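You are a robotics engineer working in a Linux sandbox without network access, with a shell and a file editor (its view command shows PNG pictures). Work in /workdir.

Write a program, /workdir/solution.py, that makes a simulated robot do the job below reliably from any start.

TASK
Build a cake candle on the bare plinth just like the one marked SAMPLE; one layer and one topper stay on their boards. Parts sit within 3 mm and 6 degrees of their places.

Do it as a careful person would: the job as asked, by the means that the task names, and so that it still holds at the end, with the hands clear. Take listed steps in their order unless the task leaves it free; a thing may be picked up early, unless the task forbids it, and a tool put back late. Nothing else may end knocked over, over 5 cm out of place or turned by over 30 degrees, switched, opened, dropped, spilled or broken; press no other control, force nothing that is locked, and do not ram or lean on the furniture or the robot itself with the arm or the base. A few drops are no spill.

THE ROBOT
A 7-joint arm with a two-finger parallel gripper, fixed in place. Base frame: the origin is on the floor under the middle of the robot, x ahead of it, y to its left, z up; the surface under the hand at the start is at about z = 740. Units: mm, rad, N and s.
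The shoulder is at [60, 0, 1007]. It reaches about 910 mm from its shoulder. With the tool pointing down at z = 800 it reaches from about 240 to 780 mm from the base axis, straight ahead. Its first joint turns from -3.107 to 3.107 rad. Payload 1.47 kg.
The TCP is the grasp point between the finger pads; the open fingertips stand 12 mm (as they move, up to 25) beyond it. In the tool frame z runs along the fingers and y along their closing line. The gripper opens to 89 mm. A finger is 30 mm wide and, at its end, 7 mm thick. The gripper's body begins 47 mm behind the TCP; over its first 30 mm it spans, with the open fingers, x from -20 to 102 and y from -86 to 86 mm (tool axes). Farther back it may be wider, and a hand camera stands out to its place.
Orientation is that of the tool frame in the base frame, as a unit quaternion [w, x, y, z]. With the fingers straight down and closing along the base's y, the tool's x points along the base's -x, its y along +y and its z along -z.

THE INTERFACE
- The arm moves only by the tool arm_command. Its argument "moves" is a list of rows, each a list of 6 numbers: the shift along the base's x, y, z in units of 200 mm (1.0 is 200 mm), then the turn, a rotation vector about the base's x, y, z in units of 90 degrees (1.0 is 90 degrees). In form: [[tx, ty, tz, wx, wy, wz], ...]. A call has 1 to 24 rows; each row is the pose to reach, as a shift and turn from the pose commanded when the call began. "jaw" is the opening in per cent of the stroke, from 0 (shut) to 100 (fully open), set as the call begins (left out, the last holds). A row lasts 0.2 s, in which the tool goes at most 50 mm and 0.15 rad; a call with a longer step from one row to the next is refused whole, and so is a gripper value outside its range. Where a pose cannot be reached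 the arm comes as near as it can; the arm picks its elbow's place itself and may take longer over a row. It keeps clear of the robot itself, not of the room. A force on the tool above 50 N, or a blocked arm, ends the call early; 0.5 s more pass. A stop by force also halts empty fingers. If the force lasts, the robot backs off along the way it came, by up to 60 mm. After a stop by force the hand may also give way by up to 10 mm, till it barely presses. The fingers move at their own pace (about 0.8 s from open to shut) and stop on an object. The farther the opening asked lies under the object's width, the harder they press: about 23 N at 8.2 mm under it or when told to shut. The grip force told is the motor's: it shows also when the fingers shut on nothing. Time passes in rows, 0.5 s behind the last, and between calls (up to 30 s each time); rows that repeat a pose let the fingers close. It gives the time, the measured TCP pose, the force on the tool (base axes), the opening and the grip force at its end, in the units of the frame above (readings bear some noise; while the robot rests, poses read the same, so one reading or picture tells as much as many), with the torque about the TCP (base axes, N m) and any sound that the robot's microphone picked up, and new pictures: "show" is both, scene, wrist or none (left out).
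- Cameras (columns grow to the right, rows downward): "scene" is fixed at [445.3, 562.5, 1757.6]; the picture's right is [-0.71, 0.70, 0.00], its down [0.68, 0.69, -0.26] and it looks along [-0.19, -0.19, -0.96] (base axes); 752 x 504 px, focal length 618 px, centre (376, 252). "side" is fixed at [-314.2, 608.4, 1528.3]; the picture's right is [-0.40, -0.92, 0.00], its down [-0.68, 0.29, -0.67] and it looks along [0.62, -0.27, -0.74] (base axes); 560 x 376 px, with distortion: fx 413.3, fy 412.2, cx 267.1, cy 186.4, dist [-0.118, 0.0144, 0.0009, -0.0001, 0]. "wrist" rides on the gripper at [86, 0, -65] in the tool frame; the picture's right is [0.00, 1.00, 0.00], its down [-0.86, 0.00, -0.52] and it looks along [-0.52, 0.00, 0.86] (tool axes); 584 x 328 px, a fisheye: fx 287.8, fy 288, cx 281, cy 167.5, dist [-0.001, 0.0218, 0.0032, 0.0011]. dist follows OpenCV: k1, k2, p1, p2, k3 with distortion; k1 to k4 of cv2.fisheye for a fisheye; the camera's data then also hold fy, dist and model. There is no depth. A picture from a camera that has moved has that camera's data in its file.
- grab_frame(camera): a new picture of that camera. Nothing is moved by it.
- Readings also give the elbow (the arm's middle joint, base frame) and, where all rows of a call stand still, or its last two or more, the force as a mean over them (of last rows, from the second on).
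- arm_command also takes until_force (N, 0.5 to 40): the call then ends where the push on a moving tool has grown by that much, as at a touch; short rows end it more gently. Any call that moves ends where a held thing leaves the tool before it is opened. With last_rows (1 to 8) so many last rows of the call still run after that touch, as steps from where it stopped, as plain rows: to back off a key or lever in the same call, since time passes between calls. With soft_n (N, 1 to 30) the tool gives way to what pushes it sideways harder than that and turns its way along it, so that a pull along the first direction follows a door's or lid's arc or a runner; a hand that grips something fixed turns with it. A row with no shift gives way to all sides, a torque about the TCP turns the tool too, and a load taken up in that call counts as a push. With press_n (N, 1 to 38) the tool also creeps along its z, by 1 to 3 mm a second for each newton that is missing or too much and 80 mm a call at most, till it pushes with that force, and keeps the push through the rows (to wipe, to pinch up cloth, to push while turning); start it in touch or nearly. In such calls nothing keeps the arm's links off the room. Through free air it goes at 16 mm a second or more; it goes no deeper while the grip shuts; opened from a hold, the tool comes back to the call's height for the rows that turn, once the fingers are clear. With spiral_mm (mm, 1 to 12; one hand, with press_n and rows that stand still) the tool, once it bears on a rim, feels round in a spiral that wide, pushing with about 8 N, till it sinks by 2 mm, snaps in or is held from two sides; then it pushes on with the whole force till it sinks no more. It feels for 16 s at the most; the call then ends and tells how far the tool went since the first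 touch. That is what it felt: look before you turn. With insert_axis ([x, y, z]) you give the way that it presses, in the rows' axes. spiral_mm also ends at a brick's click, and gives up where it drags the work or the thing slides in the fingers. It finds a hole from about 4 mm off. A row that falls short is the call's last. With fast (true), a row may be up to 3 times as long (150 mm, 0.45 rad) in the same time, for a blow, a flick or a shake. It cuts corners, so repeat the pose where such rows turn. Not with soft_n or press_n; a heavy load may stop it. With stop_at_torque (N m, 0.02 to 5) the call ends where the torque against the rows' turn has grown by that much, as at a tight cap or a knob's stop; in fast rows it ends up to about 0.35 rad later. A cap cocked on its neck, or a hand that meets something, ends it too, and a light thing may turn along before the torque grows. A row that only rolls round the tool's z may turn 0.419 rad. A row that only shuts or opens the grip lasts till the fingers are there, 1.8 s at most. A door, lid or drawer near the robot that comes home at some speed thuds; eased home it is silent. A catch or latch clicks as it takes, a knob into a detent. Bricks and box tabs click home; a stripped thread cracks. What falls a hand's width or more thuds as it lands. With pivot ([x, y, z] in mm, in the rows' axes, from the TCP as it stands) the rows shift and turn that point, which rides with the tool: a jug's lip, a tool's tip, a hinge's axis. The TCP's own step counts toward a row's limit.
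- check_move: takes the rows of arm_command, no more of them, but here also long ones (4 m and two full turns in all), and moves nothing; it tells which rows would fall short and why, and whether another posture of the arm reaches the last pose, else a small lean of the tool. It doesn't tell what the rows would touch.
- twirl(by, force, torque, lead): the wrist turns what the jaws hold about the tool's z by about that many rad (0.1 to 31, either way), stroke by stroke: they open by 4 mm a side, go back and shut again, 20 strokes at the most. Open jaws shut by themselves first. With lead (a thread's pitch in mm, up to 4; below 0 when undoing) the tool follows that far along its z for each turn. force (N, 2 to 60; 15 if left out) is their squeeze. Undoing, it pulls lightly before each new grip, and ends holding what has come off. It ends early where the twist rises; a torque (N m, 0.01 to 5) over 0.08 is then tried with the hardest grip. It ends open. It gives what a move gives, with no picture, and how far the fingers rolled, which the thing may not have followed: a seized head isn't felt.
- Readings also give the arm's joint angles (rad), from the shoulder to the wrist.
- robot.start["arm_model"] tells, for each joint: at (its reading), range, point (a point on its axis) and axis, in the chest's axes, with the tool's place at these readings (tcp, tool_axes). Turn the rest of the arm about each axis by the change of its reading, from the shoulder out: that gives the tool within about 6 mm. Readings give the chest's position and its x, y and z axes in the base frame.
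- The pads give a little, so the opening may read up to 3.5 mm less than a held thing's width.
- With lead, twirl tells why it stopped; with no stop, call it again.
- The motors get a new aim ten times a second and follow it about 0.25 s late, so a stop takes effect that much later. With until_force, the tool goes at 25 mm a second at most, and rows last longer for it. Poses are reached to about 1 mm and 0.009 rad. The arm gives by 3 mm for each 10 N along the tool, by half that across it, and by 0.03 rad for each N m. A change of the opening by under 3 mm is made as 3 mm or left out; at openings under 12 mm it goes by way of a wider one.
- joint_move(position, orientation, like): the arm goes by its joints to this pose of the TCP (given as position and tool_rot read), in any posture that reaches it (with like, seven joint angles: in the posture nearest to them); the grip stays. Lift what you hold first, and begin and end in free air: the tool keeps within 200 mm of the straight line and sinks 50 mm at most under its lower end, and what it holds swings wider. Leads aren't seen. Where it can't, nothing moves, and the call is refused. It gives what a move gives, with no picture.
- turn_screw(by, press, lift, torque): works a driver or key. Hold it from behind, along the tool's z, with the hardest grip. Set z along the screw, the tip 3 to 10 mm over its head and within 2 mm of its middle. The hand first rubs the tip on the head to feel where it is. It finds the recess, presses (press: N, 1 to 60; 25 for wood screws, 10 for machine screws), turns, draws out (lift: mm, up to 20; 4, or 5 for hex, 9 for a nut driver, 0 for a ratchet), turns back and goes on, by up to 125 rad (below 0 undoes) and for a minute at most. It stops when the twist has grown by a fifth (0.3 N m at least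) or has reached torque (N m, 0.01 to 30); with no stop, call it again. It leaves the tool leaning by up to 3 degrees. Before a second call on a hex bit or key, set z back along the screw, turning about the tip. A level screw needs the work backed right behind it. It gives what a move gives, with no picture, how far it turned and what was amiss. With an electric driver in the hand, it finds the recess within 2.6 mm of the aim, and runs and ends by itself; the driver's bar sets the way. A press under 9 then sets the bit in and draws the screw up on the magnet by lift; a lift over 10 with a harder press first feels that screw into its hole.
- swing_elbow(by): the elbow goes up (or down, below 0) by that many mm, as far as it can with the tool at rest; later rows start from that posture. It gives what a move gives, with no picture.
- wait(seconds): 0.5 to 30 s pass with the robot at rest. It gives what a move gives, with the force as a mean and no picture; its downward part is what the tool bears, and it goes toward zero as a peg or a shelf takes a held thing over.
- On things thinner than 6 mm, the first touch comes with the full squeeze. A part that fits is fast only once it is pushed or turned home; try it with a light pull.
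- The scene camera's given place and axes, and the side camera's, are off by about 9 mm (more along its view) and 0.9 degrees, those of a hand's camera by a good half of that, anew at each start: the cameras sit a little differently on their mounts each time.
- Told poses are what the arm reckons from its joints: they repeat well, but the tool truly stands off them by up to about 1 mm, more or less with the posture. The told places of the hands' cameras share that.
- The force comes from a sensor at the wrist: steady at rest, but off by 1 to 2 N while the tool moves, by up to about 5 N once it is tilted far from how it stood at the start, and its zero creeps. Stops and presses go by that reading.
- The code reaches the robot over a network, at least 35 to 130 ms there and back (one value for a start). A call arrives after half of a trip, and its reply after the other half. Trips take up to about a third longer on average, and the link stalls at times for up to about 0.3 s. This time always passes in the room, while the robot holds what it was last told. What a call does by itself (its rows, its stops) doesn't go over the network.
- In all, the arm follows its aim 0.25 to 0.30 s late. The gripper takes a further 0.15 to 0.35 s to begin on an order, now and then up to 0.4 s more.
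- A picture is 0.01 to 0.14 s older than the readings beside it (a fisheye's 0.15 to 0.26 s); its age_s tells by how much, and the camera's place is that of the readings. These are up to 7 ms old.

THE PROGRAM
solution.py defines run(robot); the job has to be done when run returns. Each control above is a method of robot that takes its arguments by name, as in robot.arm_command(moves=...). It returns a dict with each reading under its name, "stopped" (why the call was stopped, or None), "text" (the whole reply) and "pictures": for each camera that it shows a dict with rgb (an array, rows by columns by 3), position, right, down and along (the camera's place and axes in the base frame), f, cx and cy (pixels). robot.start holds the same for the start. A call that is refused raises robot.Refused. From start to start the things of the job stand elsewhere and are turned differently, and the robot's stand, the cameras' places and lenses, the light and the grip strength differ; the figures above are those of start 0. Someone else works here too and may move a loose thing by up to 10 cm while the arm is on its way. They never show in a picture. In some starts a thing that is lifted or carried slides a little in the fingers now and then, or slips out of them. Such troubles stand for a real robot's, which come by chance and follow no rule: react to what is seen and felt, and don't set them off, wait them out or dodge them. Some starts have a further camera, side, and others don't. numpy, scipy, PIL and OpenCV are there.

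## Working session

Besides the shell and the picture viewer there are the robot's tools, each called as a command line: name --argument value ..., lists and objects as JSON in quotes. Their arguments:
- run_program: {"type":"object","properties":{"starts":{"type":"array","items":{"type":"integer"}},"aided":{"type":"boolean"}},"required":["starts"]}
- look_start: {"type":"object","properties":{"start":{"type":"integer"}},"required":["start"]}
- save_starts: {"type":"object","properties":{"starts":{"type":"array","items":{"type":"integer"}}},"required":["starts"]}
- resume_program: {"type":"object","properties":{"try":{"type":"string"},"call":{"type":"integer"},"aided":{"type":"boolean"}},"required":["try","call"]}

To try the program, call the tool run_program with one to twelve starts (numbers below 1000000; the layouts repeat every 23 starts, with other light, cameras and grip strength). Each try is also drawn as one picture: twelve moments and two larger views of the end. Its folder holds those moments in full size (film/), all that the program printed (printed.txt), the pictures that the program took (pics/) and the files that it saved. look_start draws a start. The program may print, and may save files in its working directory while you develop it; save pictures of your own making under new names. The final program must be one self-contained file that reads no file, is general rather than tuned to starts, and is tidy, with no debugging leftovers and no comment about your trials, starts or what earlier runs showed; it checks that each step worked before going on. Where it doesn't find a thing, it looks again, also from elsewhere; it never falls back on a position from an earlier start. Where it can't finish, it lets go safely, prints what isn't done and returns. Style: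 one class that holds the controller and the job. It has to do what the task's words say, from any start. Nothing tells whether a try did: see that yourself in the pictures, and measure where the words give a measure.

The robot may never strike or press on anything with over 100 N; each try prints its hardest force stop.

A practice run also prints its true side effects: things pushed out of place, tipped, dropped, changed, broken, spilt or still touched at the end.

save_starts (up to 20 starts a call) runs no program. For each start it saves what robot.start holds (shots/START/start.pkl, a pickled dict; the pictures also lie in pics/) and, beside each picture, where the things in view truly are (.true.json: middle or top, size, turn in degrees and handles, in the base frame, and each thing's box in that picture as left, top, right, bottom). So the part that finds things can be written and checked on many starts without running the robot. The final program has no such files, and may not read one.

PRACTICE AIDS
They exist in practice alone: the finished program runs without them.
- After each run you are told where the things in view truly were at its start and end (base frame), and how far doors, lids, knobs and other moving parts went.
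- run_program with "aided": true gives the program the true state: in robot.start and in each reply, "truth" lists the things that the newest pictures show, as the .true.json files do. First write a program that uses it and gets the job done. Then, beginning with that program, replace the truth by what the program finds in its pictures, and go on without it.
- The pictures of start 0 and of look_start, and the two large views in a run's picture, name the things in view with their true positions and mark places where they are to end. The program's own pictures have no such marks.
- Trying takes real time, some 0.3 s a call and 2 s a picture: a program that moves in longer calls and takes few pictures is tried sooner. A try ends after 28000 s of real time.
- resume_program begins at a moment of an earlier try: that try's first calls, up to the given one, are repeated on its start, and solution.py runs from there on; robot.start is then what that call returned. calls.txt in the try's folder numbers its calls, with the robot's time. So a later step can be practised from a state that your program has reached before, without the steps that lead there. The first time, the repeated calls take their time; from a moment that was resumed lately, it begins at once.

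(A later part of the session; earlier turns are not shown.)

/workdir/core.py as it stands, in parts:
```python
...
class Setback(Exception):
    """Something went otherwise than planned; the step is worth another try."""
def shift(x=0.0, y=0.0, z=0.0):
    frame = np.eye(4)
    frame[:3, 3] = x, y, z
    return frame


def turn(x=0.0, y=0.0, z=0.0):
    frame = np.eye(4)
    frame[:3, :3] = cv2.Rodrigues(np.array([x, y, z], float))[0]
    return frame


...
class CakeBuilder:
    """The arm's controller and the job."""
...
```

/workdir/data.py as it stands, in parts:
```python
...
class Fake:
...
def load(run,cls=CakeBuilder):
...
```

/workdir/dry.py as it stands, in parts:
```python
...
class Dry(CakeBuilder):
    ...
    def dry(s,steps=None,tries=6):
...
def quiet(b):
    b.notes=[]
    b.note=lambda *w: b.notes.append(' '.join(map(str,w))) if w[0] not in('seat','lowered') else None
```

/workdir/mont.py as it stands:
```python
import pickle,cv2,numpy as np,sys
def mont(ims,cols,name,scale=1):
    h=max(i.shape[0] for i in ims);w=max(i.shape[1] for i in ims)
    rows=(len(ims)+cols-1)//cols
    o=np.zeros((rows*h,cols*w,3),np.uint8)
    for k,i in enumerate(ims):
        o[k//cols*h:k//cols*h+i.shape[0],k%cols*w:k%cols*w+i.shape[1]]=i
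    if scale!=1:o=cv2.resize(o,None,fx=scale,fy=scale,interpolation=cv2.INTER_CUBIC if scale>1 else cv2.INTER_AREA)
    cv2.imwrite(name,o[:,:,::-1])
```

run_program --starts '[500,501,502,503,504,505,506,507,508,509,510,511]' --aided false

```text
start 500: the program ran to its end; ended at 536 s after 320 calls; force stops 0; side effects: none; picture: runs/037_start500/film.png
truly, at the start (base frame, mm): cake plinth middle [418.0, 517.0, 791.0], turned -47.0 degrees; brown wax layer middle [723.0, 425.0, 758.0], turned -46.0 degrees; pink wax layer middle [607.0, 315.0, 758.0], turned -46.0 degrees; yellow wax layer middle [256.0, 660.0, 758.0], turned -46.0 degrees; cream wax layer middle [665.0, 370.0, 758.0], turned -46.0 degrees; white wax layer middle [314.0, 716.0, 758.0], turned -46.0 degrees; cream swirl middle [209.0, 615.0, 761.0], turned -46.0 degrees; cream swirl middle [560.0, 269.0, 761.0], turned -46.0 degrees; wax macaron middle [595.0, 231.0, 756.0], turned -46.0 degrees; wax heart middle [501.0, 241.0, 756.0], turned -54.0 degrees; wax strawberry middle [173.0, 653.0, 759.0], turned -46.0 degrees
truly, at the end (base frame, mm): cake plinth middle [418.0, 517.0, 791.0], turned -47.0 degrees; brown wax layer middle [419.0, 517.0, 762.0], turned -48.0 degrees; pink wax layer middle [418.0, 517.0, 774.0], turned -48.0 degrees; yellow wax layer middle [418.0, 518.0, 786.0], turned -47.0 degrees; cream wax layer middle [418.0, 517.0, 798.0], turned -47.0 degrees; white wax layer middle [418.0, 517.0, 810.0], turned -46.0 degrees; cream swirl middle [435.0, 498.0, 825.0], turned -31.0 degrees; cream swirl middle [400.0, 536.0, 825.0], turned 10.0 degrees; wax macaron middle [382.0, 555.0, 820.0], turned -46.0 degrees; wax heart middle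 [418.0, 517.0, 823.0], turned -46.0 degrees; wax strawberry middle [453.0, 479.0, 823.0], turned -45.0 degrees; wax blueberry middle [245.0, 577.0, 756.0], turned -46.0 degrees; strawberry layer board middle [290.0, 692.0, 751.0], turned -46.0 degrees; sample cake candle middle [572.0, 632.0, 791.0], turned -35.0 degrees; green wax layer middle [372.0, 771.0, 758.0], turned -46.0 degrees; macaron layer board middle [640.0, 346.0, 751.0], turned -46.0 degrees
The sample, from the bottom up: brown, pink, yellow, cream, white, heart, strawberry, macaron
Setback: the swirl part slipped out of the fingers.
The cake candle is finished.

start 501: the program ran to its end; ended at 425 s after 259 calls; force stops 0; side effects: none; picture: runs/037_start501/film.png
truly, at the start (base frame, mm): cake plinth middle [397.0, 471.0, 791.0], turned -119.0 degrees; brown wax layer middle [538.0, 370.0, 758.0], turned -24.0 degrees; pink wax layer middle [472.0, 224.0, 758.0], turned -24.0 degrees; yellow wax layer middle [177.0, 604.0, 758.0], turned -62.0 degrees; cream wax layer middle [505.0, 297.0, 758.0], turned -24.0 degrees; white wax layer middle [248.0, 642.0, 758.0], turned -62.0 degrees; cream swirl middle [119.0, 573.0, 761.0], turned -62.0 degrees; cream swirl middle [445.0, 164.0, 761.0], turned -24.0 degrees; wax macaron middle [493.0, 143.0, 756.0], turned -24.0 degrees; wax heart middle [398.0, 186.0, 759.0], turned -24.0 degrees; wax strawberry middle [95.0, 618.0, 759.0], turned -62.0 degrees; wax blueberry middle [144.0, 527.0, 756.0], turned -62.0 degrees; strawberry layer board middle [218.0, 626.0, 751.0], turned -62.0 degrees; green wax layer middle [318.0, 680.0, 758.0], turned -62.0 degrees
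truly, at the end (base frame, mm): cake plinth middle [398.0, 472.0, 791.0], turned -119.0 degrees; brown wax layer middle [398.0, 471.0, 762.0], turned 61.0 degrees; pink wax layer middle [397.0, 472.0, 774.0], turned 61.0 degrees; yellow wax layer middle [397.0, 472.0, 786.0], turned -119.0 degrees; cream wax layer middle [398.0, 472.0, 798.0], turned 61.0 degrees; white wax layer middle [398.0, 472.0, 810.0], turned -119.0 degrees; cream swirl middle [385.0, 449.0, 825.0], turned -121.0 degrees; cream swirl middle [410.0, 494.0, 825.0], turned 61.0 degrees; wax macaron middle [423.0, 517.0, 820.0], turned 41.0 degrees; wax heart middle [397.0, 472.0, 823.0], turned 61.0 degrees; wax strawberry middle [372.0, 426.0, 823.0], turned -121.0 degrees; strawberry layer board middle [218.0, 626.0, 751.0], turned -62.0 degrees; wax blueberry middle [144.0, 527.0, 756.0], turned -61.0 degrees; green wax layer middle [318.0, 680.0, 758.0], turned -62.0 degrees; sample cake candle middle [554.0, 599.0, 791.0], turned -61.0 degrees; macaron layer board middle [491.0, 266.0, 751.0], turned -24.0 degrees
The sample, from the bottom up: brown, pink, yellow, cream, white, heart, strawberry, macaron
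The cake candle is finished.

start 502: the program ran to its end; ended at 430 s after 258 calls; force stops 0; side effects: none; picture: runs/037_start502/film.png
truly, at the start (base frame, mm): cake plinth middle [335.0, 493.0, 791.0], turned -40.0 degrees; brown wax layer middle [611.0, 313.0, 758.0], turned -64.0 degrees; pink wax layer middle [467.0, 243.0, 758.0], turned -64.0 degrees; yellow wax layer middle [91.0, 564.0, 758.0], turned -48.0 degrees; cream wax layer middle [539.0, 278.0, 758.0], turned -64.0 degrees; white wax layer middle [151.0, 618.0, 758.0], turned -48.0 degrees; cream swirl middle [42.0, 520.0, 761.0], turned -48.0 degrees; cream swirl middle [407.0, 214.0, 761.0], turned -64.0 degrees; wax macaron middle [430.0, 168.0, 756.0], turned -64.0 degrees; wax heart middle [385.0, 261.0, 759.0], turned -64.0 degrees; wax strawberry middle [7.0, 559.0, 759.0], turned -48.0 degrees; macaron layer board middle [508.0, 263.0, 751.0], turned -64.0 degrees; sample cake candle middle [475.0, 576.0, 791.0], turned -72.0 degrees
truly, at the end (base frame, mm): cake plinth middle [335.0, 493.0, 791.0], turned -40.0 degrees; brown wax layer middle [336.0, 493.0, 762.0], turned -41.0 degrees; pink wax layer middle [335.0, 493.0, 774.0], turned -41.0 degrees; yellow wax layer middle [335.0, 493.0, 786.0], turned -41.0 degrees; cream wax layer middle [335.0, 494.0, 798.0], turned -40.0 degrees; white wax layer middle [335.0, 494.0, 810.0], turned -40.0 degrees; cream swirl middle [355.0, 477.0, 825.0], turned -41.0 degrees; cream swirl middle [315.0, 511.0, 825.0], turned -43.0 degrees; wax macaron middle [296.0, 528.0, 820.0], turned -41.0 degrees; wax heart middle [335.0, 494.0, 823.0], turned -40.0 degrees; wax strawberry middle [375.0, 461.0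, 823.0], turned -40.0 degrees; strawberry layer board middle [125.0, 595.0, 751.0], turned -48.0 degrees; wax blueberry middle [77.0, 481.0, 756.0], turned -48.0 degrees; green wax layer middle [210.0, 671.0, 758.0], turned -48.0 degrees; sample cake candle middle [475.0, 576.0, 791.0], turned -72.0 degrees; macaron layer board middle [508.0, 263.0, 751.0], turned -64.0 degrees
The sample, from the bottom up: brown, pink, yellow, cream, white, heart, strawberry, macaron
The cake candle is finished.

start 503: the program ran to its end; ended at 464 s after 276 calls; force stops 0; side effects: none; picture: runs/037_start503/film.png
truly, at the start (base frame, mm): cake plinth middle [425.0, 519.0, 791.0], turned 19.0 degrees; brown wax layer middle [610.0, 455.0, 758.0], turned -44.0 degrees; pink wax layer middle [499.0, 340.0, 758.0], turned -44.0 degrees; yellow wax layer middle [183.0, 680.0, 758.0], turned -33.0 degrees; cream wax layer middle [555.0, 398.0, 758.0], turned -44.0 degrees; white wax layer middle [227.0, 747.0, 758.0], turned -33.0 degrees; cream swirl middle [147.0, 624.0, 761.0], turned -33.0 degrees; cream swirl middle [454.0, 292.0, 761.0], turned -44.0 degrees; wax macaron middle [491.0, 256.0, 756.0], turned -44.0 degrees; wax heart middle [416.0, 328.0, 759.0], turned -44.0 degrees; wax strawberry middle [103.0, 653.0, 759.0], turned -33.0 degrees; wax blueberry middle [190.0, 596.0, 756.0], turned -33.0 degrees
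truly, at the end (base frame, mm): cake plinth middle [425.0, 519.0, 791.0], turned 19.0 degrees; brown wax layer middle [425.0, 519.0, 762.0], turned 19.0 degrees; pink wax layer middle [424.0, 519.0, 774.0], turned 19.0 degrees; yellow wax layer middle [425.0, 519.0, 786.0], turned 19.0 degrees; cream wax layer middle [425.0, 519.0, 798.0], turned 20.0 degrees; white wax layer middle [425.0, 519.0, 810.0], turned 20.0 degrees; cream swirl middle [401.0, 511.0, 825.0], turned 17.0 degrees; cream swirl middle [450.0, 527.0, 825.0], turned 20.0 degrees; wax macaron middle [376.0, 501.0, 820.0], turned 20.0 degrees; wax heart middle [425.0, 519.0, 823.0], turned 20.0 degrees; wax strawberry middle [474.0, 537.0, 823.0], turned 18.0 degrees; wax blueberry middle [190.0, 596.0, 756.0], turned -33.0 degrees; sample cake candle middle [537.0, 727.0, 791.0], turned -62.0 degrees; macaron layer board middle [531.0, 373.0, 751.0], turned -44.0 degrees; strawberry layer board middle [208.0, 718.0, 751.0], turned -33.0 degrees; green wax layer middle [271.0, 813.0, 758.0], turned -33.0 degrees
The sample, from the bottom up: brown, pink, yellow, cream, white, heart, strawberry, macaron
The cake candle is finished.

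start 504: the program ran to its end; ended at 434 s after 254 calls; force stops 0; side effects: none; picture: runs/037_start504/film.png
truly, at the start (base frame, mm): cake plinth middle [425.0, 370.0, 791.0], turned 28.0 degrees; brown wax layer middle [693.0, 255.0, 758.0], turned -66.0 degrees; pink wax layer middle [546.0, 190.0, 758.0], turned -66.0 degrees; yellow wax layer middle [183.0, 498.0, 758.0], turned -50.0 degrees; cream wax layer middle [619.0, 222.0, 758.0], turned -66.0 degrees; white wax layer middle [244.0, 549.0, 758.0], turned -50.0 degrees; cream swirl middle [132.0, 456.0, 761.0], turned -50.0 degrees; cream swirl middle [486.0, 163.0, 761.0], turned -66.0 degrees; wax macaron middle [507.0, 116.0, 756.0], turned -66.0 degrees; wax heart middle [465.0, 211.0, 759.0], turned -66.0 degrees; wax strawberry middle [48.0, 525.0, 756.0], turned 131.0 degrees
truly, at the end (base frame, mm): cake plinth middle [425.0, 370.0, 791.0], turned 28.0 degrees; brown wax layer middle [425.0, 370.0, 762.0], turned 28.0 degrees; pink wax layer middle [425.0, 370.0, 774.0], turned 28.0 degrees; yellow wax layer middle [426.0, 370.0, 786.0], turned -151.0 degrees; cream wax layer middle [426.0, 371.0, 798.0], turned 28.0 degrees; white wax layer middle [426.0, 371.0, 810.0], turned -152.0 degrees; cream swirl middle [403.0, 358.0, 825.0], turned -149.0 degrees; cream swirl middle [448.0, 382.0, 825.0], turned 30.0 degrees; wax macaron middle [380.0, 347.0, 820.0], turned 30.0 degrees; wax heart middle [426.0, 371.0, 823.0], turned -151.0 degrees; wax strawberry middle [472.0, 396.0, 823.0], turned 32.0 degrees; wax blueberry middle [165.0, 415.0, 756.0], turned -50.0 degrees; strawberry layer board middle [218.0, 527.0, 751.0], turned -50.0 degrees;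 sample cake candle middle [537.0, 535.0, 791.0], turned -19.0 degrees; green wax layer middle [305.0, 600.0, 758.0], turned -50.0 degrees; macaron layer board middle [588.0, 209.0, 751.0], turned -66.0 degrees
The sample, from the bottom up: brown, pink, yellow, cream, white, heart, strawberry, macaron
The cake candle is finished.

start 505: the program ran to its end; ended at 434 s after 255 calls; force stops 0; side effects: none; picture: runs/037_start505/film.png
truly, at the start (base frame, mm): cake plinth middle [292.0, 405.0, 791.0], turned -43.0 degrees; brown wax layer middle [585.0, 293.0, 758.0], turned -61.0 degrees; pink wax layer middle [445.0, 216.0, 758.0], turned -61.0 degrees; yellow wax layer middle [112.0, 510.0, 758.0], turned -43.0 degrees; cream wax layer middle [515.0, 254.0, 758.0], turned -61.0 degrees; white wax layer middle [167.0, 568.0, 758.0], turned -43.0 degrees; cream swirl middle [67.0, 462.0, 761.0], turned -43.0 degrees; cream swirl middle [387.0, 184.0, 761.0], turned -61.0 degrees; wax macaron middle [412.0, 139.0, 756.0], turned -61.0 degrees; wax heart middle [362.0, 230.0, 759.0], turned -61.0 degrees; wax strawberry middle [29.0, 497.0, 759.0], turned -43.0 degrees; macaron layer board middle [485.0, 238.0, 751.0], turned -61.0 degrees
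truly, at the end (base frame, mm): cake plinth middle [292.0, 405.0, 791.0], turned -43.0 degrees; brown wax layer middle [292.0, 404.0, 762.0], turned -42.0 degrees; pink wax layer middle [291.0, 404.0, 774.0], turned -42.0 degrees; yellow wax layer middle [291.0, 405.0, 786.0], turned -42.0 degrees; cream wax layer middle [291.0, 405.0, 798.0], turned -43.0 degrees; white wax layer middle [291.0, 405.0, 810.0], turned -43.0 degrees; cream swirl middle [311.0, 387.0, 825.0], turned -3.0 degrees; cream swirl middle [272.0, 423.0, 825.0], turned -79.0 degrees; wax macaron middle [253.0, 441.0, 820.0], turned -44.0 degrees; wax heart middle [291.0, 405.0, 823.0], turned -43.0 degrees; wax strawberry middle [329.0, 369.0, 823.0], turned -42.0 degrees; wax blueberry middle [105.0, 426.0, 756.0], turned -43.0 degrees; strawberry layer board middle [144.0, 543.0, 751.0], turned -43.0 degrees; green wax layer middle [222.0, 626.0, 758.0], turned -43.0 degrees; sample cake candle middle [445.0, 580.0, 791.0], turned -51.0 degrees; macaron layer board middle [485.0, 238.0, 751.0], turned -61.0 degrees
The sample, from the bottom up: brown, pink, yellow, cream, white, heart, strawberry, macaron
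The cake candle is finished.

start 506: the program ran to its end; ended at 489 s after 306 calls; force stops 0; side effects: none; picture: runs/037_start506/film.png
truly, at the start (base frame, mm): cake plinth middle [406.0, 480.0, 791.0], turned -131.0 degrees; brown wax layer middle [548.0, 394.0, 758.0], turned -36.0 degrees; pink wax layer middle [455.0, 264.0, 758.0], turned -36.0 degrees; yellow wax layer middle [150.0, 637.0, 758.0], turned -57.0 degrees; cream wax layer middle [502.0, 329.0, 758.0], turned -36.0 degrees; white wax layer middle [217.0, 681.0, 758.0], turned -57.0 degrees; cream swirl middle [95.0, 600.0, 761.0], turned -57.0 degrees; cream swirl middle [417.0, 210.0, 761.0], turned -36.0 degrees; wax macaron middle [459.0, 180.0, 756.0], turned -36.0 degrees; wax heart middle [374.0, 240.0, 759.0], turned -36.0 degrees; wax strawberry middle [66.0, 644.0, 759.0], turned -57.0 degrees; macaron layer board middle [482.0, 301.0, 751.0], turned -36.0 degrees
truly, at the end (base frame, mm): cake plinth middle [406.0, 480.0, 791.0], turned -131.0 degrees; brown wax layer middle [405.0, 480.0, 762.0], turned 49.0 degrees; pink wax layer middle [406.0, 480.0, 774.0], turned 49.0 degrees; yellow wax layer middle [406.0, 481.0, 786.0], turned -131.0 degrees; cream wax layer middle [406.0, 480.0, 798.0], turned 49.0 degrees; white wax layer middle [405.0, 480.0, 810.0], turned -131.0 degrees; cream swirl middle [389.0, 461.0, 825.0], turned -132.0 degrees; cream swirl middle [422.0, 499.0, 825.0], turned 66.0 degrees; wax macaron middle [439.0, 519.0, 820.0], turned 49.0 degrees; wax heart middle [405.0, 480.0, 823.0], turned 49.0 degrees; wax strawberry middle [372.0, 441.0, 823.0], turned -131.0 degrees; sample cake candle middle [500.0, 621.0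, 791.0], turned -53.0 degrees; wax blueberry middle [123.0, 557.0, 756.0], turned -57.0 degrees; strawberry layer board middle [188.0, 662.0, 751.0], turned -57.0 degrees; green wax layer middle [284.0, 725.0, 758.0], turned -57.0 degrees; macaron layer board middle [482.0, 301.0, 751.0], turned -36.0 degrees
The sample, from the bottom up: brown, pink, yellow, cream, white, heart, strawberry, macaron
Setback: the brown part slipped out of the fingers.
Setback: the brown part slipped out of the fingers.
The cake candle is finished.

start 507: the program ran to its end; ended at 575 s after 328 calls; force stops 0; side effects: none; picture: runs/037_start507/film.png
truly, at the start (base frame, mm): cake plinth middle [453.0, 558.0, 791.0], turned -151.0 degrees; brown wax layer middle [622.0, 425.0, 758.0], turned -40.0 degrees; pink wax layer middle [519.0, 303.0, 758.0], turned -40.0 degrees; yellow wax layer middle [232.0, 658.0, 758.0], turned -50.0 degrees; cream wax layer middle [571.0, 364.0, 758.0], turned -40.0 degrees; white wax layer middle [293.0, 710.0, 758.0], turned -50.0 degrees; cream swirl middle [181.0, 616.0, 761.0], turned -50.0 degrees; cream swirl middle [477.0, 252.0, 761.0], turned -40.0 degrees; wax macaron middle [516.0, 219.0, 756.0], turned -40.0 degrees; wax heart middle [437.0, 286.0, 759.0], turned -40.0 degrees; wax strawberry middle [148.0, 656.0, 759.0], turned -50.0 degrees; wax blueberry middle [215.0, 576.0, 756.0], turned -50.0 degrees; macaron layer board middle [549.0, 338.0, 751.0], turned -40.0 degrees; strawberry layer board middle [267.0, 688.0, 751.0], turned -50.0 degrees
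truly, at the end (base frame, mm): cake plinth middle [453.0, 558.0, 791.0], turned -151.0 degrees; brown wax layer middle [453.0, 558.0, 762.0], turned 30.0 degrees; pink wax layer middle [453.0, 558.0, 774.0], turned 30.0 degrees; yellow wax layer middle [453.0, 558.0, 786.0], turned -151.0 degrees; cream wax layer middle [453.0, 558.0, 798.0], turned 29.0 degrees; white wax layer middle [453.0, 558.0, 810.0], turned -151.0 degrees; cream swirl middle [476.0, 570.0, 825.0], turned -154.0 degrees; cream swirl middle [430.0, 545.0, 825.0], turned 31.0 degrees; wax macaron middle [499.0, 584.0, 820.0], turned -152.0 degrees; wax heart middle [453.0, 559.0, 823.0], turned 29.0 degrees; wax strawberry middle [408.0, 533.0, 823.0], turned 26.0 degrees; wax blueberry middle [215.0, 576.0, 756.0], turned -50.0 degrees; strawberry layer board middle [267.0, 688.0, 751.0], turned -50.0 degrees; green wax layer middle [354.0, 761.0, 758.0], turned -50.0 degrees; sample cake candle middle [597.0, 674.0, 791.0], turned -65.0 degrees; macaron layer board middle [549.0, 338.0, 751.0], turned -40.0 degrees
The sample, from the bottom up: brown, pink, yellow, cream, white, heart, strawberry, macaron
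Setback: a pose is out of reach.
Setback: a pose is out of reach.
The cake candle is finished.

start 508: the program ran to its end; ended at 450 s after 260 calls; force stops 0; side effects: none; picture: runs/037_start508/film.png
truly, at the start (base frame, mm): cake plinth middle [390.0, 507.0, 791.0], turned -55.0 degrees; brown wax layer middle [616.0, 313.0, 758.0], turned -47.0 degrees; pink wax layer middle [498.0, 204.0, 758.0], turned -47.0 degrees; yellow wax layer middle [149.0, 616.0, 758.0], turned -23.0 degrees; cream wax layer middle [557.0, 258.0, 758.0], turned -47.0 degrees; white wax layer middle [181.0, 690.0, 758.0], turned -23.0 degrees; cream swirl middle [123.0, 556.0, 761.0], turned -23.0 degrees; cream swirl middle [450.0, 160.0, 761.0], turned -47.0 degrees; wax macaron middle [485.0, 121.0, 756.0], turned -47.0 degrees; wax heart middle [414.0, 198.0, 759.0], turned -47.0 degrees; wax strawberry middle [75.0, 576.0, 759.0], turned -23.0 degrees; wax blueberry middle [171.0, 535.0, 756.0], turned -23.0 degrees; strawberry layer board middle [167.0, 659.0, 751.0], turned -23.0 degrees
truly, at the end (base frame, mm): cake plinth middle [390.0, 507.0, 791.0], turned -55.0 degrees; brown wax layer middle [390.0, 506.0, 762.0], turned -54.0 degrees; pink wax layer middle [390.0, 507.0, 774.0], turned -55.0 degrees; yellow wax layer middle [390.0, 508.0, 786.0], turned -54.0 degrees; cream wax layer middle [390.0, 508.0, 798.0], turned -55.0 degrees; white wax layer middle [390.0, 507.0, 810.0], turned -55.0 degrees; cream swirl middle [405.0, 486.0, 825.0], turned -31.0 degrees; cream swirl middle [374.0, 528.0, 825.0], turned -54.0 degrees; wax macaron middle [360.0, 550.0, 820.0], turned -54.0 degrees; wax heart middle [389.0, 507.0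, 823.0], turned -54.0 degrees; wax strawberry middle [420.0, 465.0, 823.0], turned -54.0 degrees; wax blueberry middle [171.0, 535.0, 756.0], turned -23.0 degrees; strawberry layer board middle [167.0, 659.0, 751.0], turned -23.0 degrees; sample cake candle middle [540.0, 564.0, 791.0], turned -20.0 degrees; green wax layer middle [212.0, 763.0, 758.0], turned -23.0 degrees; macaron layer board middle [532.0, 235.0, 751.0], turned -47.0 degrees
The sample, from the bottom up: brown, pink, yellow, cream, white, heart, strawberry, macaron
The cake candle is finished.

start 509: the program ran to its end; ended at 435 s after 265 calls; force stops 0; side effects: none; picture: runs/037_start509/film.png
truly, at the start (base frame, mm): cake plinth middle [477.0, 354.0, 791.0], turned -13.0 degrees; brown wax layer middle [657.0, 234.0, 758.0], turned -44.0 degrees; pink wax layer middle [545.0, 119.0, 758.0], turned -44.0 degrees; yellow wax layer middle [275.0, 501.0, 758.0], turned -45.0 degrees; cream wax layer middle [601.0, 176.0, 758.0], turned -44.0 degrees; white wax layer middle [332.0, 558.0, 758.0], turned -45.0 degrees; cream swirl middle [229.0, 455.0, 761.0], turned -45.0 degrees; cream swirl middle [500.0, 71.0, 761.0], turned -44.0 degrees; wax macaron middle [537.0, 35.0, 756.0], turned -44.0 degrees; wax heart middle [462.0, 107.0, 759.0], turned -44.0 degrees; wax strawberry middle [192.0, 491.0, 759.0], turned -45.0 degrees; wax blueberry middle [265.0, 418.0, 756.0], turned -45.0 degrees; strawberry layer board middle [308.0, 534.0, 751.0], turned -45.0 degrees; green wax layer middle [389.0, 614.0, 758.0], turned -45.0 degrees; sample cake candle middle [606.0, 502.0, 791.0], turned -81.0 degrees; macaron layer board middle [577.0, 152.0, 751.0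], turned -44.0 degrees
truly, at the end (base frame, mm): cake plinth middle [477.0, 354.0, 791.0], turned -13.0 degrees; brown wax layer middle [478.0, 354.0, 762.0], turned -12.0 degrees; pink wax layer middle [477.0, 354.0, 774.0], turned -12.0 degrees; yellow wax layer middle [477.0, 354.0, 786.0], turned -12.0 degrees; cream wax layer middle [478.0, 354.0, 798.0], turned -12.0 degrees; white wax layer middle [477.0, 354.0, 810.0], turned -12.0 degrees; cream swirl middle [503.0, 348.0, 825.0], turned -54.0 degrees; cream swirl middle [452.0, 359.0, 825.0], turned -13.0 degrees; wax macaron middle [426.0, 365.0, 820.0], turned -13.0 degrees; wax heart middle [477.0, 353.0, 823.0], turned -12.0 degrees; wax strawberry middle [528.0, 342.0, 823.0], turned -18.0 degrees; wax blueberry middle [265.0, 417.0, 756.0], turned -45.0 degrees; strawberry layer board middle [308.0, 533.0, 751.0], turned -45.0 degrees; green wax layer middle [388.0, 614.0, 758.0], turned -45.0 degrees; sample cake candle middle [606.0, 502.0, 791.0], turned -81.0 degrees; macaron layer board middle [577.0, 152.0, 751.0], turned -44.0 degrees
The sample, from the bottom up: brown, pink, yellow, cream, white, heart, strawberry, macaron
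Setback: the cream part slipped out of the fingers.
The cake candle is finished.

start 510: the program ran to its end; ended at 502 s after 287 calls; force stops 0; side effects: none; picture: runs/037_start510/film.png
truly, at the start (base frame, mm): cake plinth middle [493.0, 521.0, 791.0], turned 33.0 degrees; brown wax layer middle [700.0, 385.0, 758.0], turned -49.0 degrees; pink wax layer middle [579.0, 280.0, 758.0], turned -49.0 degrees; yellow wax layer middle [217.0, 655.0, 758.0], turned -56.0 degrees; cream wax layer middle [639.0, 333.0, 758.0], turned -49.0 degrees; white wax layer middle [284.0, 700.0, 758.0], turned -56.0 degrees; cream swirl middle [163.0, 618.0, 761.0], turned -56.0 degrees; cream swirl middle [529.0, 237.0, 761.0], turned -49.0 degrees; wax macaron middle [563.0, 198.0, 756.0], turned -49.0 degrees; wax heart middle [495.0, 276.0, 759.0], turned -49.0 degrees; wax strawberry middle [133.0, 661.0, 759.0], turned -56.0 degrees; wax blueberry middle [192.0, 575.0, 756.0], turned -56.0 degrees
truly, at the end (base frame, mm): cake plinth middle [493.0, 521.0, 791.0], turned 33.0 degrees; brown wax layer middle [493.0, 521.0, 762.0], turned 32.0 degrees; pink wax layer middle [494.0, 521.0, 774.0], turned 33.0 degrees; yellow wax layer middle [494.0, 521.0, 786.0], turned -147.0 degrees; cream wax layer middle [494.0, 521.0, 798.0], turned -147.0 degrees; white wax layer middle [493.0, 521.0, 810.0], turned -147.0 degrees; cream swirl middle [471.0, 508.0, 825.0], turned -147.0 degrees; cream swirl middle [516.0, 536.0, 825.0], turned 32.0 degrees; wax macaron middle [450.0, 493.0, 820.0], turned 31.0 degrees; wax heart middle [493.0, 522.0, 823.0], turned 34.0 degrees; wax strawberry middle [536.0, 550.0, 823.0], turned 23.0 degrees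; sample cake candle middle [646.0, 623.0, 791.0], turned -38.0 degrees; green wax layer middle [350.0, 744.0, 758.0], turned -56.0 degrees; strawberry layer board middle [255.0, 680.0, 751.0], turned -56.0 degrees; wax blueberry middle [192.0, 575.0, 756.0], turned -56.0 degrees; macaron layer board middle [613.0, 310.0, 751.0], turned -49.0 degrees
The sample, from the bottom up: brown, pink, yellow, cream, white, heart, strawberry, macaron
The cake candle is finished.

start 511: the program ran to its end; ended at 426 s after 253 calls; force stops 0; side effects: none; picture: runs/037_start511/film.png
truly, at the start (base frame, mm): cake plinth middle [394.0, 354.0, 791.0], turned 32.0 degrees; brown wax layer middle [692.0, 198.0, 758.0], turned -66.0 degrees; pink wax layer middle [546.0, 134.0, 758.0], turned -66.0 degrees; yellow wax layer middle [233.0, 480.0, 758.0], turned -47.0 degrees; cream wax layer middle [619.0, 166.0, 758.0], turned -66.0 degrees; white wax layer middle [292.0, 534.0, 758.0], turned -47.0 degrees; cream swirl middle [184.0, 435.0, 761.0], turned -47.0 degrees; cream swirl middle [485.0, 108.0, 761.0], turned -66.0 degrees; wax macaron middle [506.0, 60.0, 756.0], turned -66.0 degrees; wax heart middle [464.0, 156.0, 759.0], turned -66.0 degrees; wax strawberry middle [149.0, 473.0, 759.0], turned -47.0 degrees; wax blueberry middle [220.0, 397.0, 756.0], turned -47.0 degrees; strawberry layer board middle [267.0, 511.0, 751.0], turned -47.0 degrees
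truly, at the end (base frame, mm): cake plinth middle [394.0, 354.0, 791.0], turned 32.0 degrees; brown wax layer middle [394.0, 353.0, 762.0], turned 32.0 degrees; pink wax layer middle [394.0, 354.0, 774.0], turned 32.0 degrees; yellow wax layer middle [394.0, 354.0, 786.0], turned -147.0 degrees; cream wax layer middle [394.0, 354.0, 798.0], turned 33.0 degrees; white wax layer middle [394.0, 353.0, 810.0], turned -148.0 degrees; cream swirl middle [372.0, 340.0, 825.0], turned -146.0 degrees; cream swirl middle [416.0, 368.0, 825.0], turned 34.0 degrees; wax macaron middle [438.0, 381.0, 820.0], turned 34.0 degrees; wax heart middle [394.0, 353.0, 823.0], turned 32.0 degrees; wax strawberry middle [349.0, 326.0, 823.0], turned -147.0 degrees; wax blueberry middle [220.0, 397.0, 756.0], turned -47.0 degrees; strawberry layer board middle [267.0, 511.0, 751.0], turned -47.0 degrees; green wax layer middle [350.0, 588.0, 758.0], turned -47.0 degrees; sample cake candle middle [555.0, 488.0, 791.0], turned -70.0 degrees; macaron layer board middle [588.0, 153.0, 751.0], turned -66.0 degrees
The sample, from the bottom up: brown, pink, yellow, cream, white, heart, strawberry, macaron
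The cake candle is finished.
```

```bash
cd /workdir && ls runs/037_start507 runs/037_start507/film | head -40; grep -c . runs/037_start507/calls.txt; cat runs/037_start507/printed.txt; sed -n 1,6p runs/037_start507/calls.txt | cut -c1-250; ls *.py | tr '\n' ' '
```

```text
runs/037_start507:
calls.txt
film
film.png
pics
printed.txt
solution.py

runs/037_start507/film:
00_0s.png
01_24s.png
02_52s.png
03_99s.png
04_123s.png
05_160s.png
06_191s.png
07_240s.png
08_300s.png
09_374s.png
10_466s.png
11_575s.png
328
The sample, from the bottom up: brown, pink, yellow, cream, white, heart, strawberry, macaron
Setback: a pose is out of reach.
Setback: a pose is out of reach.
The cake candle is finished.
1 5.4 s arm_command
2 6.7 s arm_command
3 6.9 s grab_frame
4 9.2 s arm_command
5 9.3 s grab_frame
6 11.6 s arm_command
build.py cal0.py cfg.py cfg_lay.py cfg_lay2.py cfg_top.py col1.py col2.py core.py data.py dev.py drops.py dry.py e1.py e2.py e3.py e4.py e5.py e6.py e7.py geo.py lay.py lg.py lib0.py looks.py mk2.py mkcache.py mont.py mover.py rec.py res.py sh.py solution.py stress.py sub.py t1.py t10.py t11.py t12.py t13.py t14.py t15.py t16.py t2.py t20.py t21.py t22.py t23.py t24.py t25.py t26.py t27.py t28.py t29.py t3.py t30.py t31.py t32.py t33.py t34.py t35.py t36.py t37.py t38.py t39.py t4.py t40.py t41.py t42.py t43.py t44.py t45.py t46.py t47.py t48.py t49.py t5.py t50.py t51.py t52.py t53.py t54.py t55.py t56.py t57.py t58.py t59.py t6.py t60.py t61.py t62.py t63.py t64.py t65.py t66.py t67.py t68.py t69.py t7.py t70.py t71.py t72.py t8.py t9.py tr.py 
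```

View /workdir/runs/037_start511/film.png

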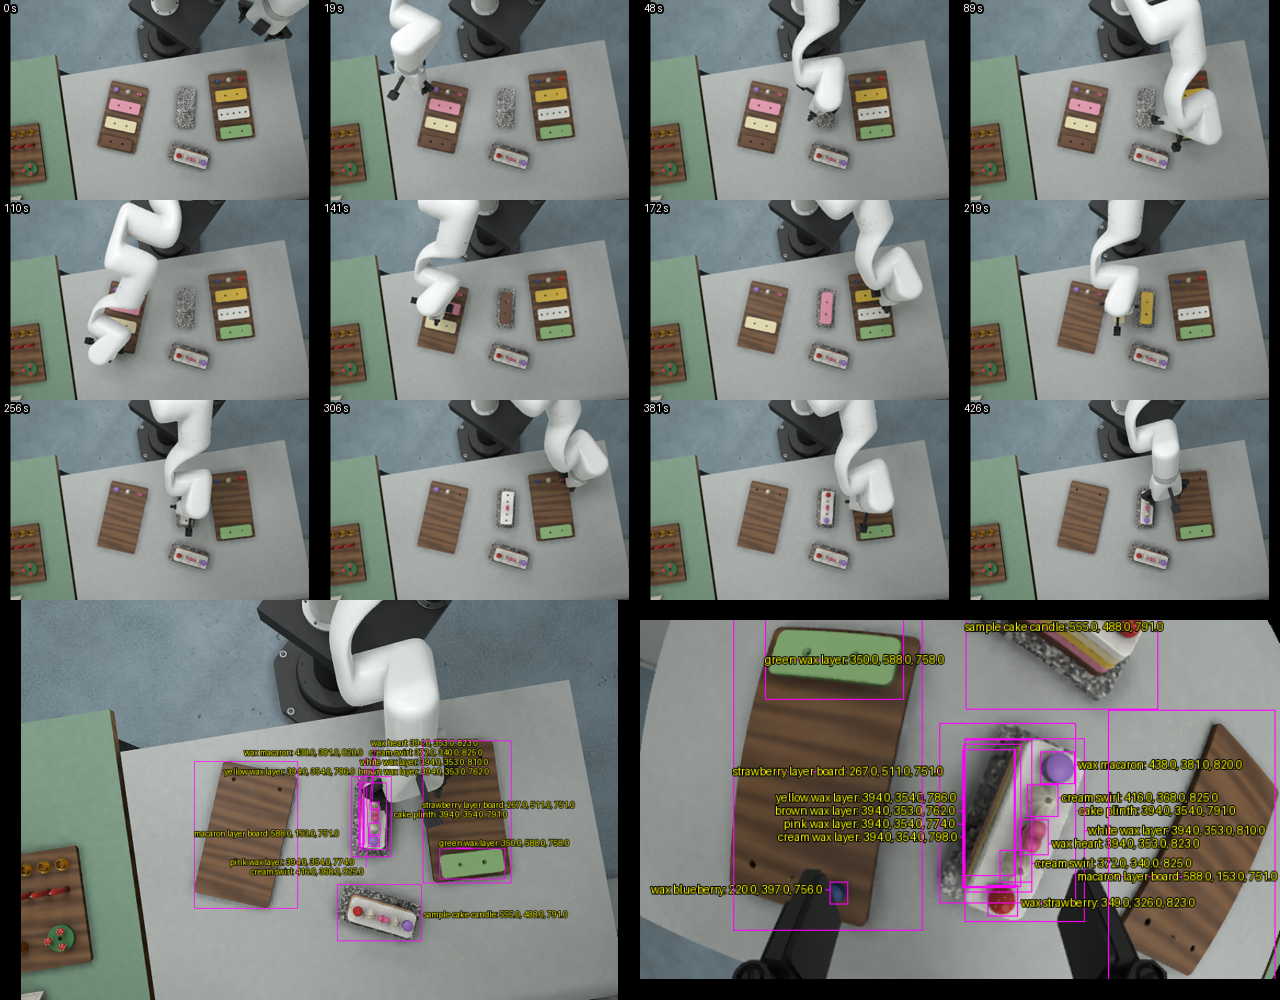

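View /workdir/runs/037_start507/film.png

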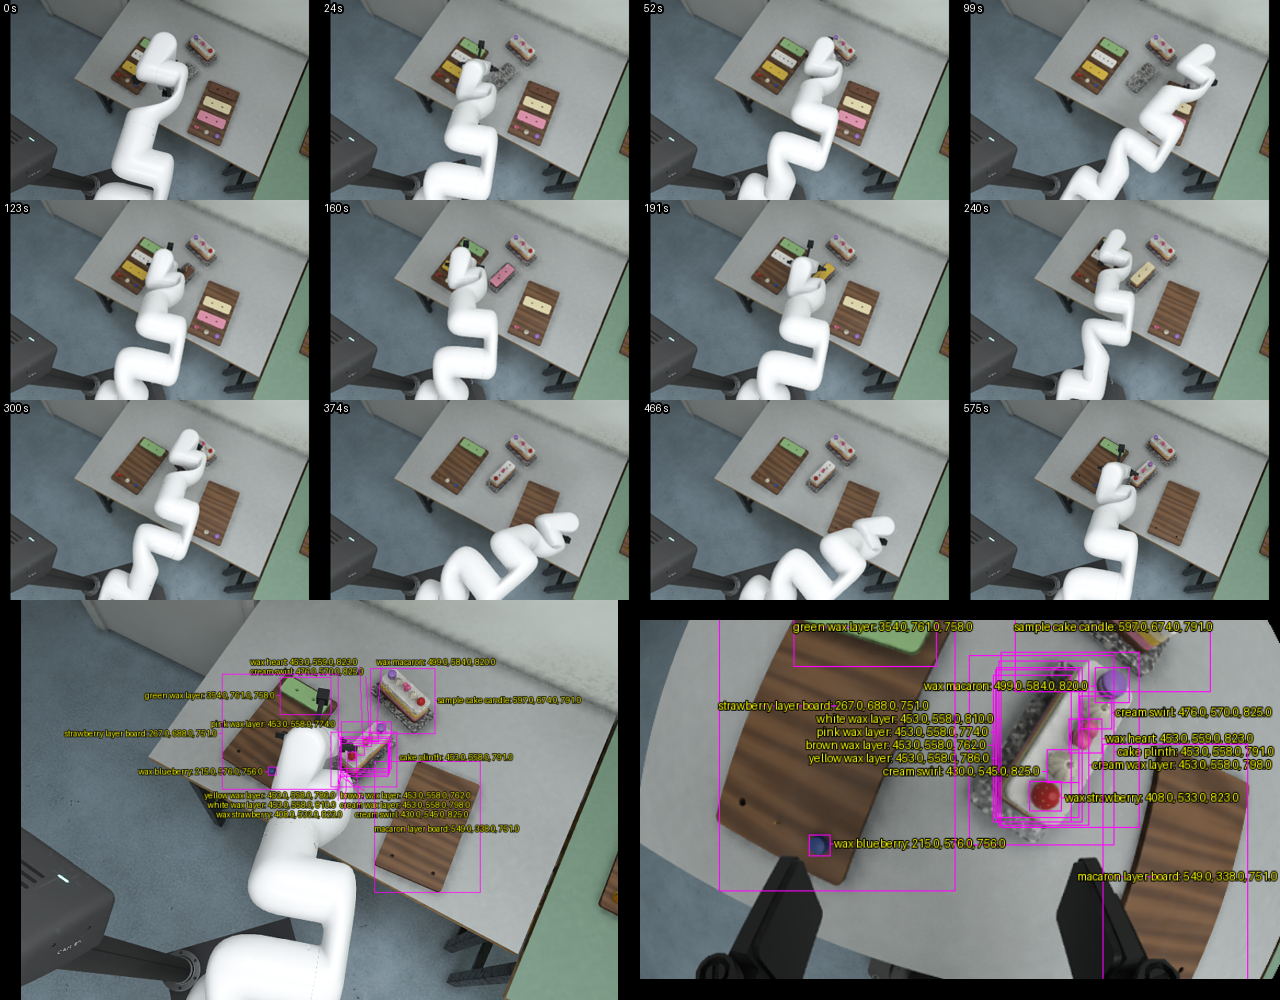

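```bash
cd /workdir && ls runs/037_start507/pics | head -5; ls runs/037_start507/pics | wc -l; cat runs/037_start507/pics/$(ls runs/037_start507/pics | grep json | sed -n 5p) | head -c 900; echo; cat t70.py; cat dry.py | head -80
```

```text
000_scene.json
000_scene.png
000_side.json
000_side.png
000_wrist.json
210
{"position": [235.8, 356.9, 1049.6], "right": [0.8958, -0.4445, -0.0044], "down": [-0.4445, -0.8958, 0.001], "along": [-0.0044, 0.001, -1.0], "f": 287.8, "cx": 281.0, "cy": 167.5, "fy": 288.0, "dist": [-0.001, 0.0218, 0.0032, 0.0011], "model": "fisheye", "age_s": 0.209}
# normal layouts, dry
from dry import *
import sys, multiprocessing as mp
runs={}
for p in sorted(glob.glob('runs/02[2-4]_*')+glob.glob('runs/03*')):
    if glob.glob(p+'/log.pkl'): runs[int(p.split('start')[1])%23]=p
def case(lay):
    L=pickle.load(open(runs[lay]+'/log.pkl','rb')); f=Fake(); f.start=L[0]['reply']; b=Dry(f)
    for e in L:
        if 'mem2' in e and pickle.loads(e['mem2'])['steps']: break
    for k,v in pickle.loads(e['mem2']).items(): setattr(b,k,v)
    b.bare=L[0]['bare']; del L; quiet(b); t=time.time(); ok=b.dry(None,8)
    N=[n for n in b.notes if n.startswith(('drag','aside','SET')) or n.startswith('pick') and n.split()[1] in LAYERS and not n.endswith('24.1] 0.0 ')]
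    return lay,runs[lay][-3:],ok,round(time.time()-t),' | '.join(N).replace('  ',' ').replace('[ ','[')
if __name__=='__main__':
    with mp.Pool(2) as pool:
        for r in pool.map(case,sorted(runs),1): print(*r)
from data import *
import core
class Dry(CakeBuilder):
    _t=None; verbose=True
    @property
    def tool(s): return CakeBuilder.tool.fget(s) if s._t is None else s._t
    def travel(s,goal,opening=None):
        if s.solve(s.within_reach(s.raised(goal))) is None or s.solve(goal) is None: raise Setback('unreachable')
        s._t=goal
    def move(s,*g,**o): s._t=g[-1]; return 0
    def command(s,p,**o): s._t=p[-1]
    def set_opening(s,o): s.state=dict(s.state,gripper_width=s._w if o==0 else o)
    def plan(s,*a):
        h=super().plan(*a)
        if h: s._w=h.width
        return h
    def still_there(s,p): return True
    def inspect(s,p): return True
    def watch_plinth(s,g): pass
    def lower(s,goal,slide=0,force=0): s._t=goal; return 0
    def rise(s): pass
    def take_stock(s,w=None): raise Setback('stock')
    def drag(s,part,shove):
        way=(shove.end-shove.start)[:2,3]; c0=apply(part.pose,shape(part.kind)).mean(0); CakeBuilder.drag(s,part,shove)
        part.pose=s.resting(shift(*c0[:2]+way)@turn(z=heading(part.pose)),s.relief(0,[part]))
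    def dry(s,steps=None,tries=6):
        s.held=None
        for st in steps or [x for x in s.steps if not x.done]:
            for k in range(tries):
                try:
                    if s.work_on(st): break
                except Setback as e: s.note('SETBACK',e); return False
            else: s.note('LOOP'); return False
        return True
def quiet(b):
    b.notes=[]
    b.note=lambda *w: b.notes.append(' '.join(map(str,w))) if w[0] not in('seat','lowered') else None
```

```bash
cd /workdir && cat > t73.py <<'E'
import json,glob,sys,numpy as np
r=sys.argv[1]
calls=[l.split() for l in open(r+'/calls.txt')]
g=[c for c in calls if c[3]=='grab_frame']
fs=sorted(glob.glob(r+'/pics/*_wrist.json'))[1:]
print(len(g),len(fs))
for c,f in zip(g,fs):
    if float(sys.argv[2])<float(c[1])<float(sys.argv[3]):
        j=json.load(open(f)); print(c[0],c[1],f[-14:-11],j['position'],round(np.degrees(np.arctan2(j['right'][1],j['right'][0]))+90),j['along'])
E
python3 t73.py runs/037_start507 335 515; sed -n '/^def load/,/^def /p;/^def recall/,$p' data.py | head -50
```

```text
102 102
194 348.7 227 [465.1, 499.4, 1046.9] 51 [-0.0233, -0.0342, -0.9991]
196 350.7 229 [348.3, 575.6, 1048.1] 63 [-0.0236, -0.0361, -0.999]
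198 354.7 232 [547.9, 158.0, 982.6] 18 [-0.2291, -0.0788, -0.9702]
200 356.7 234 [487.9, 284.6, 982.9] 33 [-0.2077, -0.1335, -0.9691]
203 362.5 237 [589.7, 156.7, 871.5] -40 [-0.5202, 0.4394, -0.7324]
214 382.5 249 [589.1, 216.0, 984.3] 22 [-0.2601, -0.1088, -0.9594]
216 384.5 251 [447.9, 232.9, 984.0] 31 [-0.1227, -0.0714, -0.9899]
219 390.3 254 [589.1, 157.5, 872.8] -40 [-0.5161, 0.4313, -0.74]
231 411.1 267 [398.2, 218.7, 1056.7] 32 [-0.0017, -0.0026, -1.0]
233 413.3 269 [233.8, 363.5, 1056.8] 64 [-0.0052, -0.0063, -1.0]
235 415.5 271 [17.4, 400.1, 1056.0] 95 [0.0005, -0.0055, -1.0]
237 417.4 274 [5.6, 531.5, 1056.1] 96 [0.0193, -0.1991, -0.9798]
239 420.2 276 [291.5, 480.8, 1055.8] 64 [-0.0899, -0.1863, -0.9783]
241 423.0 278 [508.2, 289.3, 1056.5] 33 [-0.1693, -0.1087, -0.9795]
243 425.0 280 [617.9, 358.2, 1055.2] 32 [-0.0071, -0.0033, -1.0]
245 428.0 282 [348.0, 596.6, 1058.0] 64 [-0.0014, -0.0051, -1.0]
247 430.9 284 [-7.1, 659.0, 1056.0] 95 [0.0055, -0.0024, -1.0]
249 432.9 286 [-18.9, 789.3, 1056.5] 95 [-0.0036, -0.0051, -1.0]
251 436.5 288 [405.4, 713.0, 1056.4] 64 [-0.004, -0.0047, -1.0]
253 440.0 291 [726.7, 428.1, 1056.7] 32 [-0.001, -0.0047, -1.0]
255 455.9 293 [561.3, 277.7, 982.5] 29 [-0.2563, -0.1422, -0.9561]
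257 457.9 295 [472.6, 169.3, 983.3] 22 [-0.1327, -0.0564, -0.9896]
260 463.1 298 [588.9, 156.7, 871.9] -40 [-0.5154, 0.4356, -0.7381]
267 479.8 306 [470.7, 436.3, 937.4] 210 [0.5853, 0.3397, -0.7363]
274 495.2 314 [512.6, 658.8, 1046.1] 55 [-0.1647, -0.2463, -0.9551]
276 497.2 316 [482.4, 521.5, 1048.0] 51 [-0.0873, -0.1132, -0.9897]
278 500.7 318 [515.3, 195.4, 982.1] 23 [-0.2264, -0.0929, -0.9696]
280 502.7 320 [442.0, 316.3, 982.9] 39 [-0.1905, -0.1622, -0.9682]
283 508.4 323 [541.8, 196.2, 887.4] -40 [-0.3953, 0.3312, -0.8568]
def load(run,cls=CakeBuilder):
    L=pickle.load(open(glob.glob(f'runs/{run}/log.pkl')[0],'rb'))
    f=Fake(); f.start=L[0]['reply']; b=cls(f); V=[]; K={}
    for i,e in enumerate(L):
        r=e['reply']
        if 'tool_rot' in r: b.state=r
        for t in r.get('truth',[]):
            n=t['name']
            if n=='cream swirl':
                n=next((k for k in K if k.startswith('sw') and np.linalg.norm(np.subtract(K[k]['centre'],t['centre']))<150),'sw%d'%sum(k.startswith('sw') for k in K))
            K[n]=t
        if e['call']=='grab_frame':
            f.reply=r; v=b.photograph(); v.tag=e['tag']; v.rgb=r['pictures']['wrist']['rgb']; v.truth=dict(K); v.raw=r.get('truth',[]); v.call=i; v.state=b.state; V.append(v)
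    return b,V,K
def rgb(c):
def recall(run,call,cls=CakeBuilder,key='mem'):
    """builder with the memory it had at the last picture up to this call, and all views"""
    run=glob.glob('runs/*'+run)[-1][5:]; b,V,K=load(run,cls); L=pickle.load(open(f'runs/{run}/log.pkl','rb'))
    i=max(i for i,e in enumerate(L[:call+1]) if key in e)
    b.bare=L[0].get('bare')
    for k,v in pickle.loads(L[i][key]).items(): setattr(b,k,v)
    b.granite=L[0].get('granite'); b.state=[e['reply'] for e in L[:call+1] if 'tool_rot' in e['reply']][-1]; b.note=print
    return b,{v.call:v for v in V},L

def replay(b,V,first):
    """make look() hand out the logged views from this call on"""
    it=iter([V[c] for c in sorted(V) if c>=first]); b.look=lambda *a,**k: next(it)
```

```bash
cd /workdir && cp solution.py final_v6.py && cp -r src src_v6 && grep -n "def watch_plinth" -A 22 src/s*.py; cat build.py; head -20 data.py; cat core.py | head -5
```

```text
src/s7.py:228:    def watch_plinth(self, goal):
src/s7.py-229-        """Checks the plinth's place from beside the goal, where the held part doesn't hide it."""
src/s7.py-230-        over = self.raised(goal)
src/s7.py-231-        upright = hand_axes(heading(over @ turn(y=-np.pi / 4)), 0) if over[2, 2] > -0.85 else over
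src/s7.py-232-        sides = [pose(upright[:3, :3], over[:3, 3] + side * upright[:3, 1]) for side in (-115, 115)]
src/s7.py-233-        sample = outline(self.sample_clouds()[0])
src/s7.py-234-
src/s7.py-235-        def cost(side):
src/s7.py-236-            return gap(side, self.tool) + 150 * (distance_to(sample, [side[:3, 3]]) < 50)
src/s7.py-237-
src/s7.py-238-        for beside in sorted(sides, key=cost):
src/s7.py-239-            self.travel(self.within_reach(self.raised(beside)))
src/s7.py-240-            found = self.track_plinth([self.photograph()])
src/s7.py-241-            self.note("plinth", self.dbg, self.plinth[:2, 3].round(1))
src/s7.py-242-            if found:
src/s7.py-243-                return
src/s7.py-244-        raise Setback("the plinth is no longer where it was")
src/s7.py-245-
src/s7.py-246-    def set_aside(self, part, reserved=()):
src/s7.py-247-        """Moves a part into the open, upright or as near to that as can be; False if it can't."""
src/s7.py-248-        choices = [([np.eye(4)], False)]
src/s7.py-249-        if part.kind in LAYERS:
src/s7.py-250-            choices.append(([turn(x=lean) for lean in (-0.97, 0.97)], False))
import sys,glob,re
parts=sorted(glob.glob('src/s[0-9].py'))
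core=''.join(open(p).read() for p in parts)
open('core.py','w').write(core)
if sys.argv[1:]:
    out=core+''.join(open(f).read() for f in sys.argv[1:])
else:
    out=core.replace("    def note(self, *words):\n        pass\n\n","")
    out=''.join(l for l in out.splitlines(True) if not re.match(r'\s*self\.(note\(|dbg2? |miss )',l))
    out=re.sub(r'\n+def run\(robot\)','\n\n\ndef run(robot)',out)
open('solution.py','w').write(out)
import pickle,glob,importlib,numpy as np,cv2,time
from core import *
from mont import mont
np.set_printoptions(suppress=True,precision=2,linewidth=170)
class Fake:
    class Refused(Exception): pass
    def grab_frame(s,camera): return s.reply
def load(run,cls=CakeBuilder):
    L=pickle.load(open(glob.glob(f'runs/{run}/log.pkl')[0],'rb'))
    f=Fake(); f.start=L[0]['reply']; b=cls(f); V=[]; K={}
    for i,e in enumerate(L):
        r=e['reply']
        if 'tool_rot' in r: b.state=r
        for t in r.get('truth',[]):
            n=t['name']
            if n=='cream swirl':
                n=next((k for k in K if k.startswith('sw') and np.linalg.norm(np.subtract(K[k]['centre'],t['centre']))<150),'sw%d'%sum(k.startswith('sw') for k in K))
            K[n]=t
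        if e['call']=='grab_frame':
            f.reply=r; v=b.photograph(); v.tag=e['tag']; v.rgb=r['pictures']['wrist']['rgb']; v.truth=dict(K); v.raw=r.get('truth',[]); v.call=i; v.state=b.state; V.append(v)
"""Builds a copy of the sample cake candle on the bare plinth.

Lengths are in mm, angles in rad, and a pose is a 4 x 4 matrix in the base frame. A part's
origin is the middle of the face that it stands on, with z up and x along its longer side.
"""
```

```bash
cd /workdir && cat > t74.py <<'E'
# all layouts, dry, with the real watch_plinth and small changes of the plinth's pose
from dry import *
import sys, multiprocessing as mp
runs={}
for p in sorted(glob.glob('runs/02[2-4]_*')+glob.glob('runs/03*')):
    if glob.glob(p+'/log.pkl'): runs[int(p.split('start')[1])%23]=p
class D(Dry):
    def watch_plinth(s,g):
        try: CakeBuilder.watch_plinth(s,g)
        except Setback as e: raise Setback('WATCH '+s.held.part.kind+' '+str(e))
    def photograph(s): return None
    def track_plinth(s,v): return True
    dbg=None
def case(lay):
    L=pickle.load(open(runs[lay]+'/log.pkl','rb')); f=Fake(); f.start=L[0]['reply']
    for e in L:
        if 'mem2' in e and pickle.loads(e['mem2'])['steps']: break
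    bare=L[0]['bare']; del L; out=[]
    for k in range(int(sys.argv[1])):
        b=D(f); rng=np.random.default_rng(lay*100+k)
        for n,v in pickle.loads(e['mem2']).items(): setattr(b,n,v)
        b.bare=bare
        if k: b.plinth=shift(*rng.uniform(-25,25,2))@b.plinth@turn(z=rng.uniform(-.3,.3))
        quiet(b); ok=b.dry(None,8)
        if not ok: out.append((k,[n for n in b.notes if n.startswith(('SET','LOOP'))]))
    return lay,out
if __name__=='__main__':
    with mp.Pool(2) as pool:
        for r in pool.map(case,sorted(runs),1):
            if r[1]: print(*r)
E
time python3 t74.py 5
```

```text
1 [(0, ['SETBACK WATCH macaron unreachable']), (1, ['SETBACK WATCH macaron unreachable']), (4, ['LOOP'])]
4 [(1, ['SETBACK WATCH cream unreachable']), (2, ['SETBACK WATCH cream unreachable']), (3, ['SETBACK WATCH cream unreachable'])]
10 [(3, ['SETBACK the brown part cannot be gripped'])]
21 [(3, ['SETBACK WATCH yellow unreachable'])]
real	3m44.653s
user	7m1.530s
sys	0m19.360s
```

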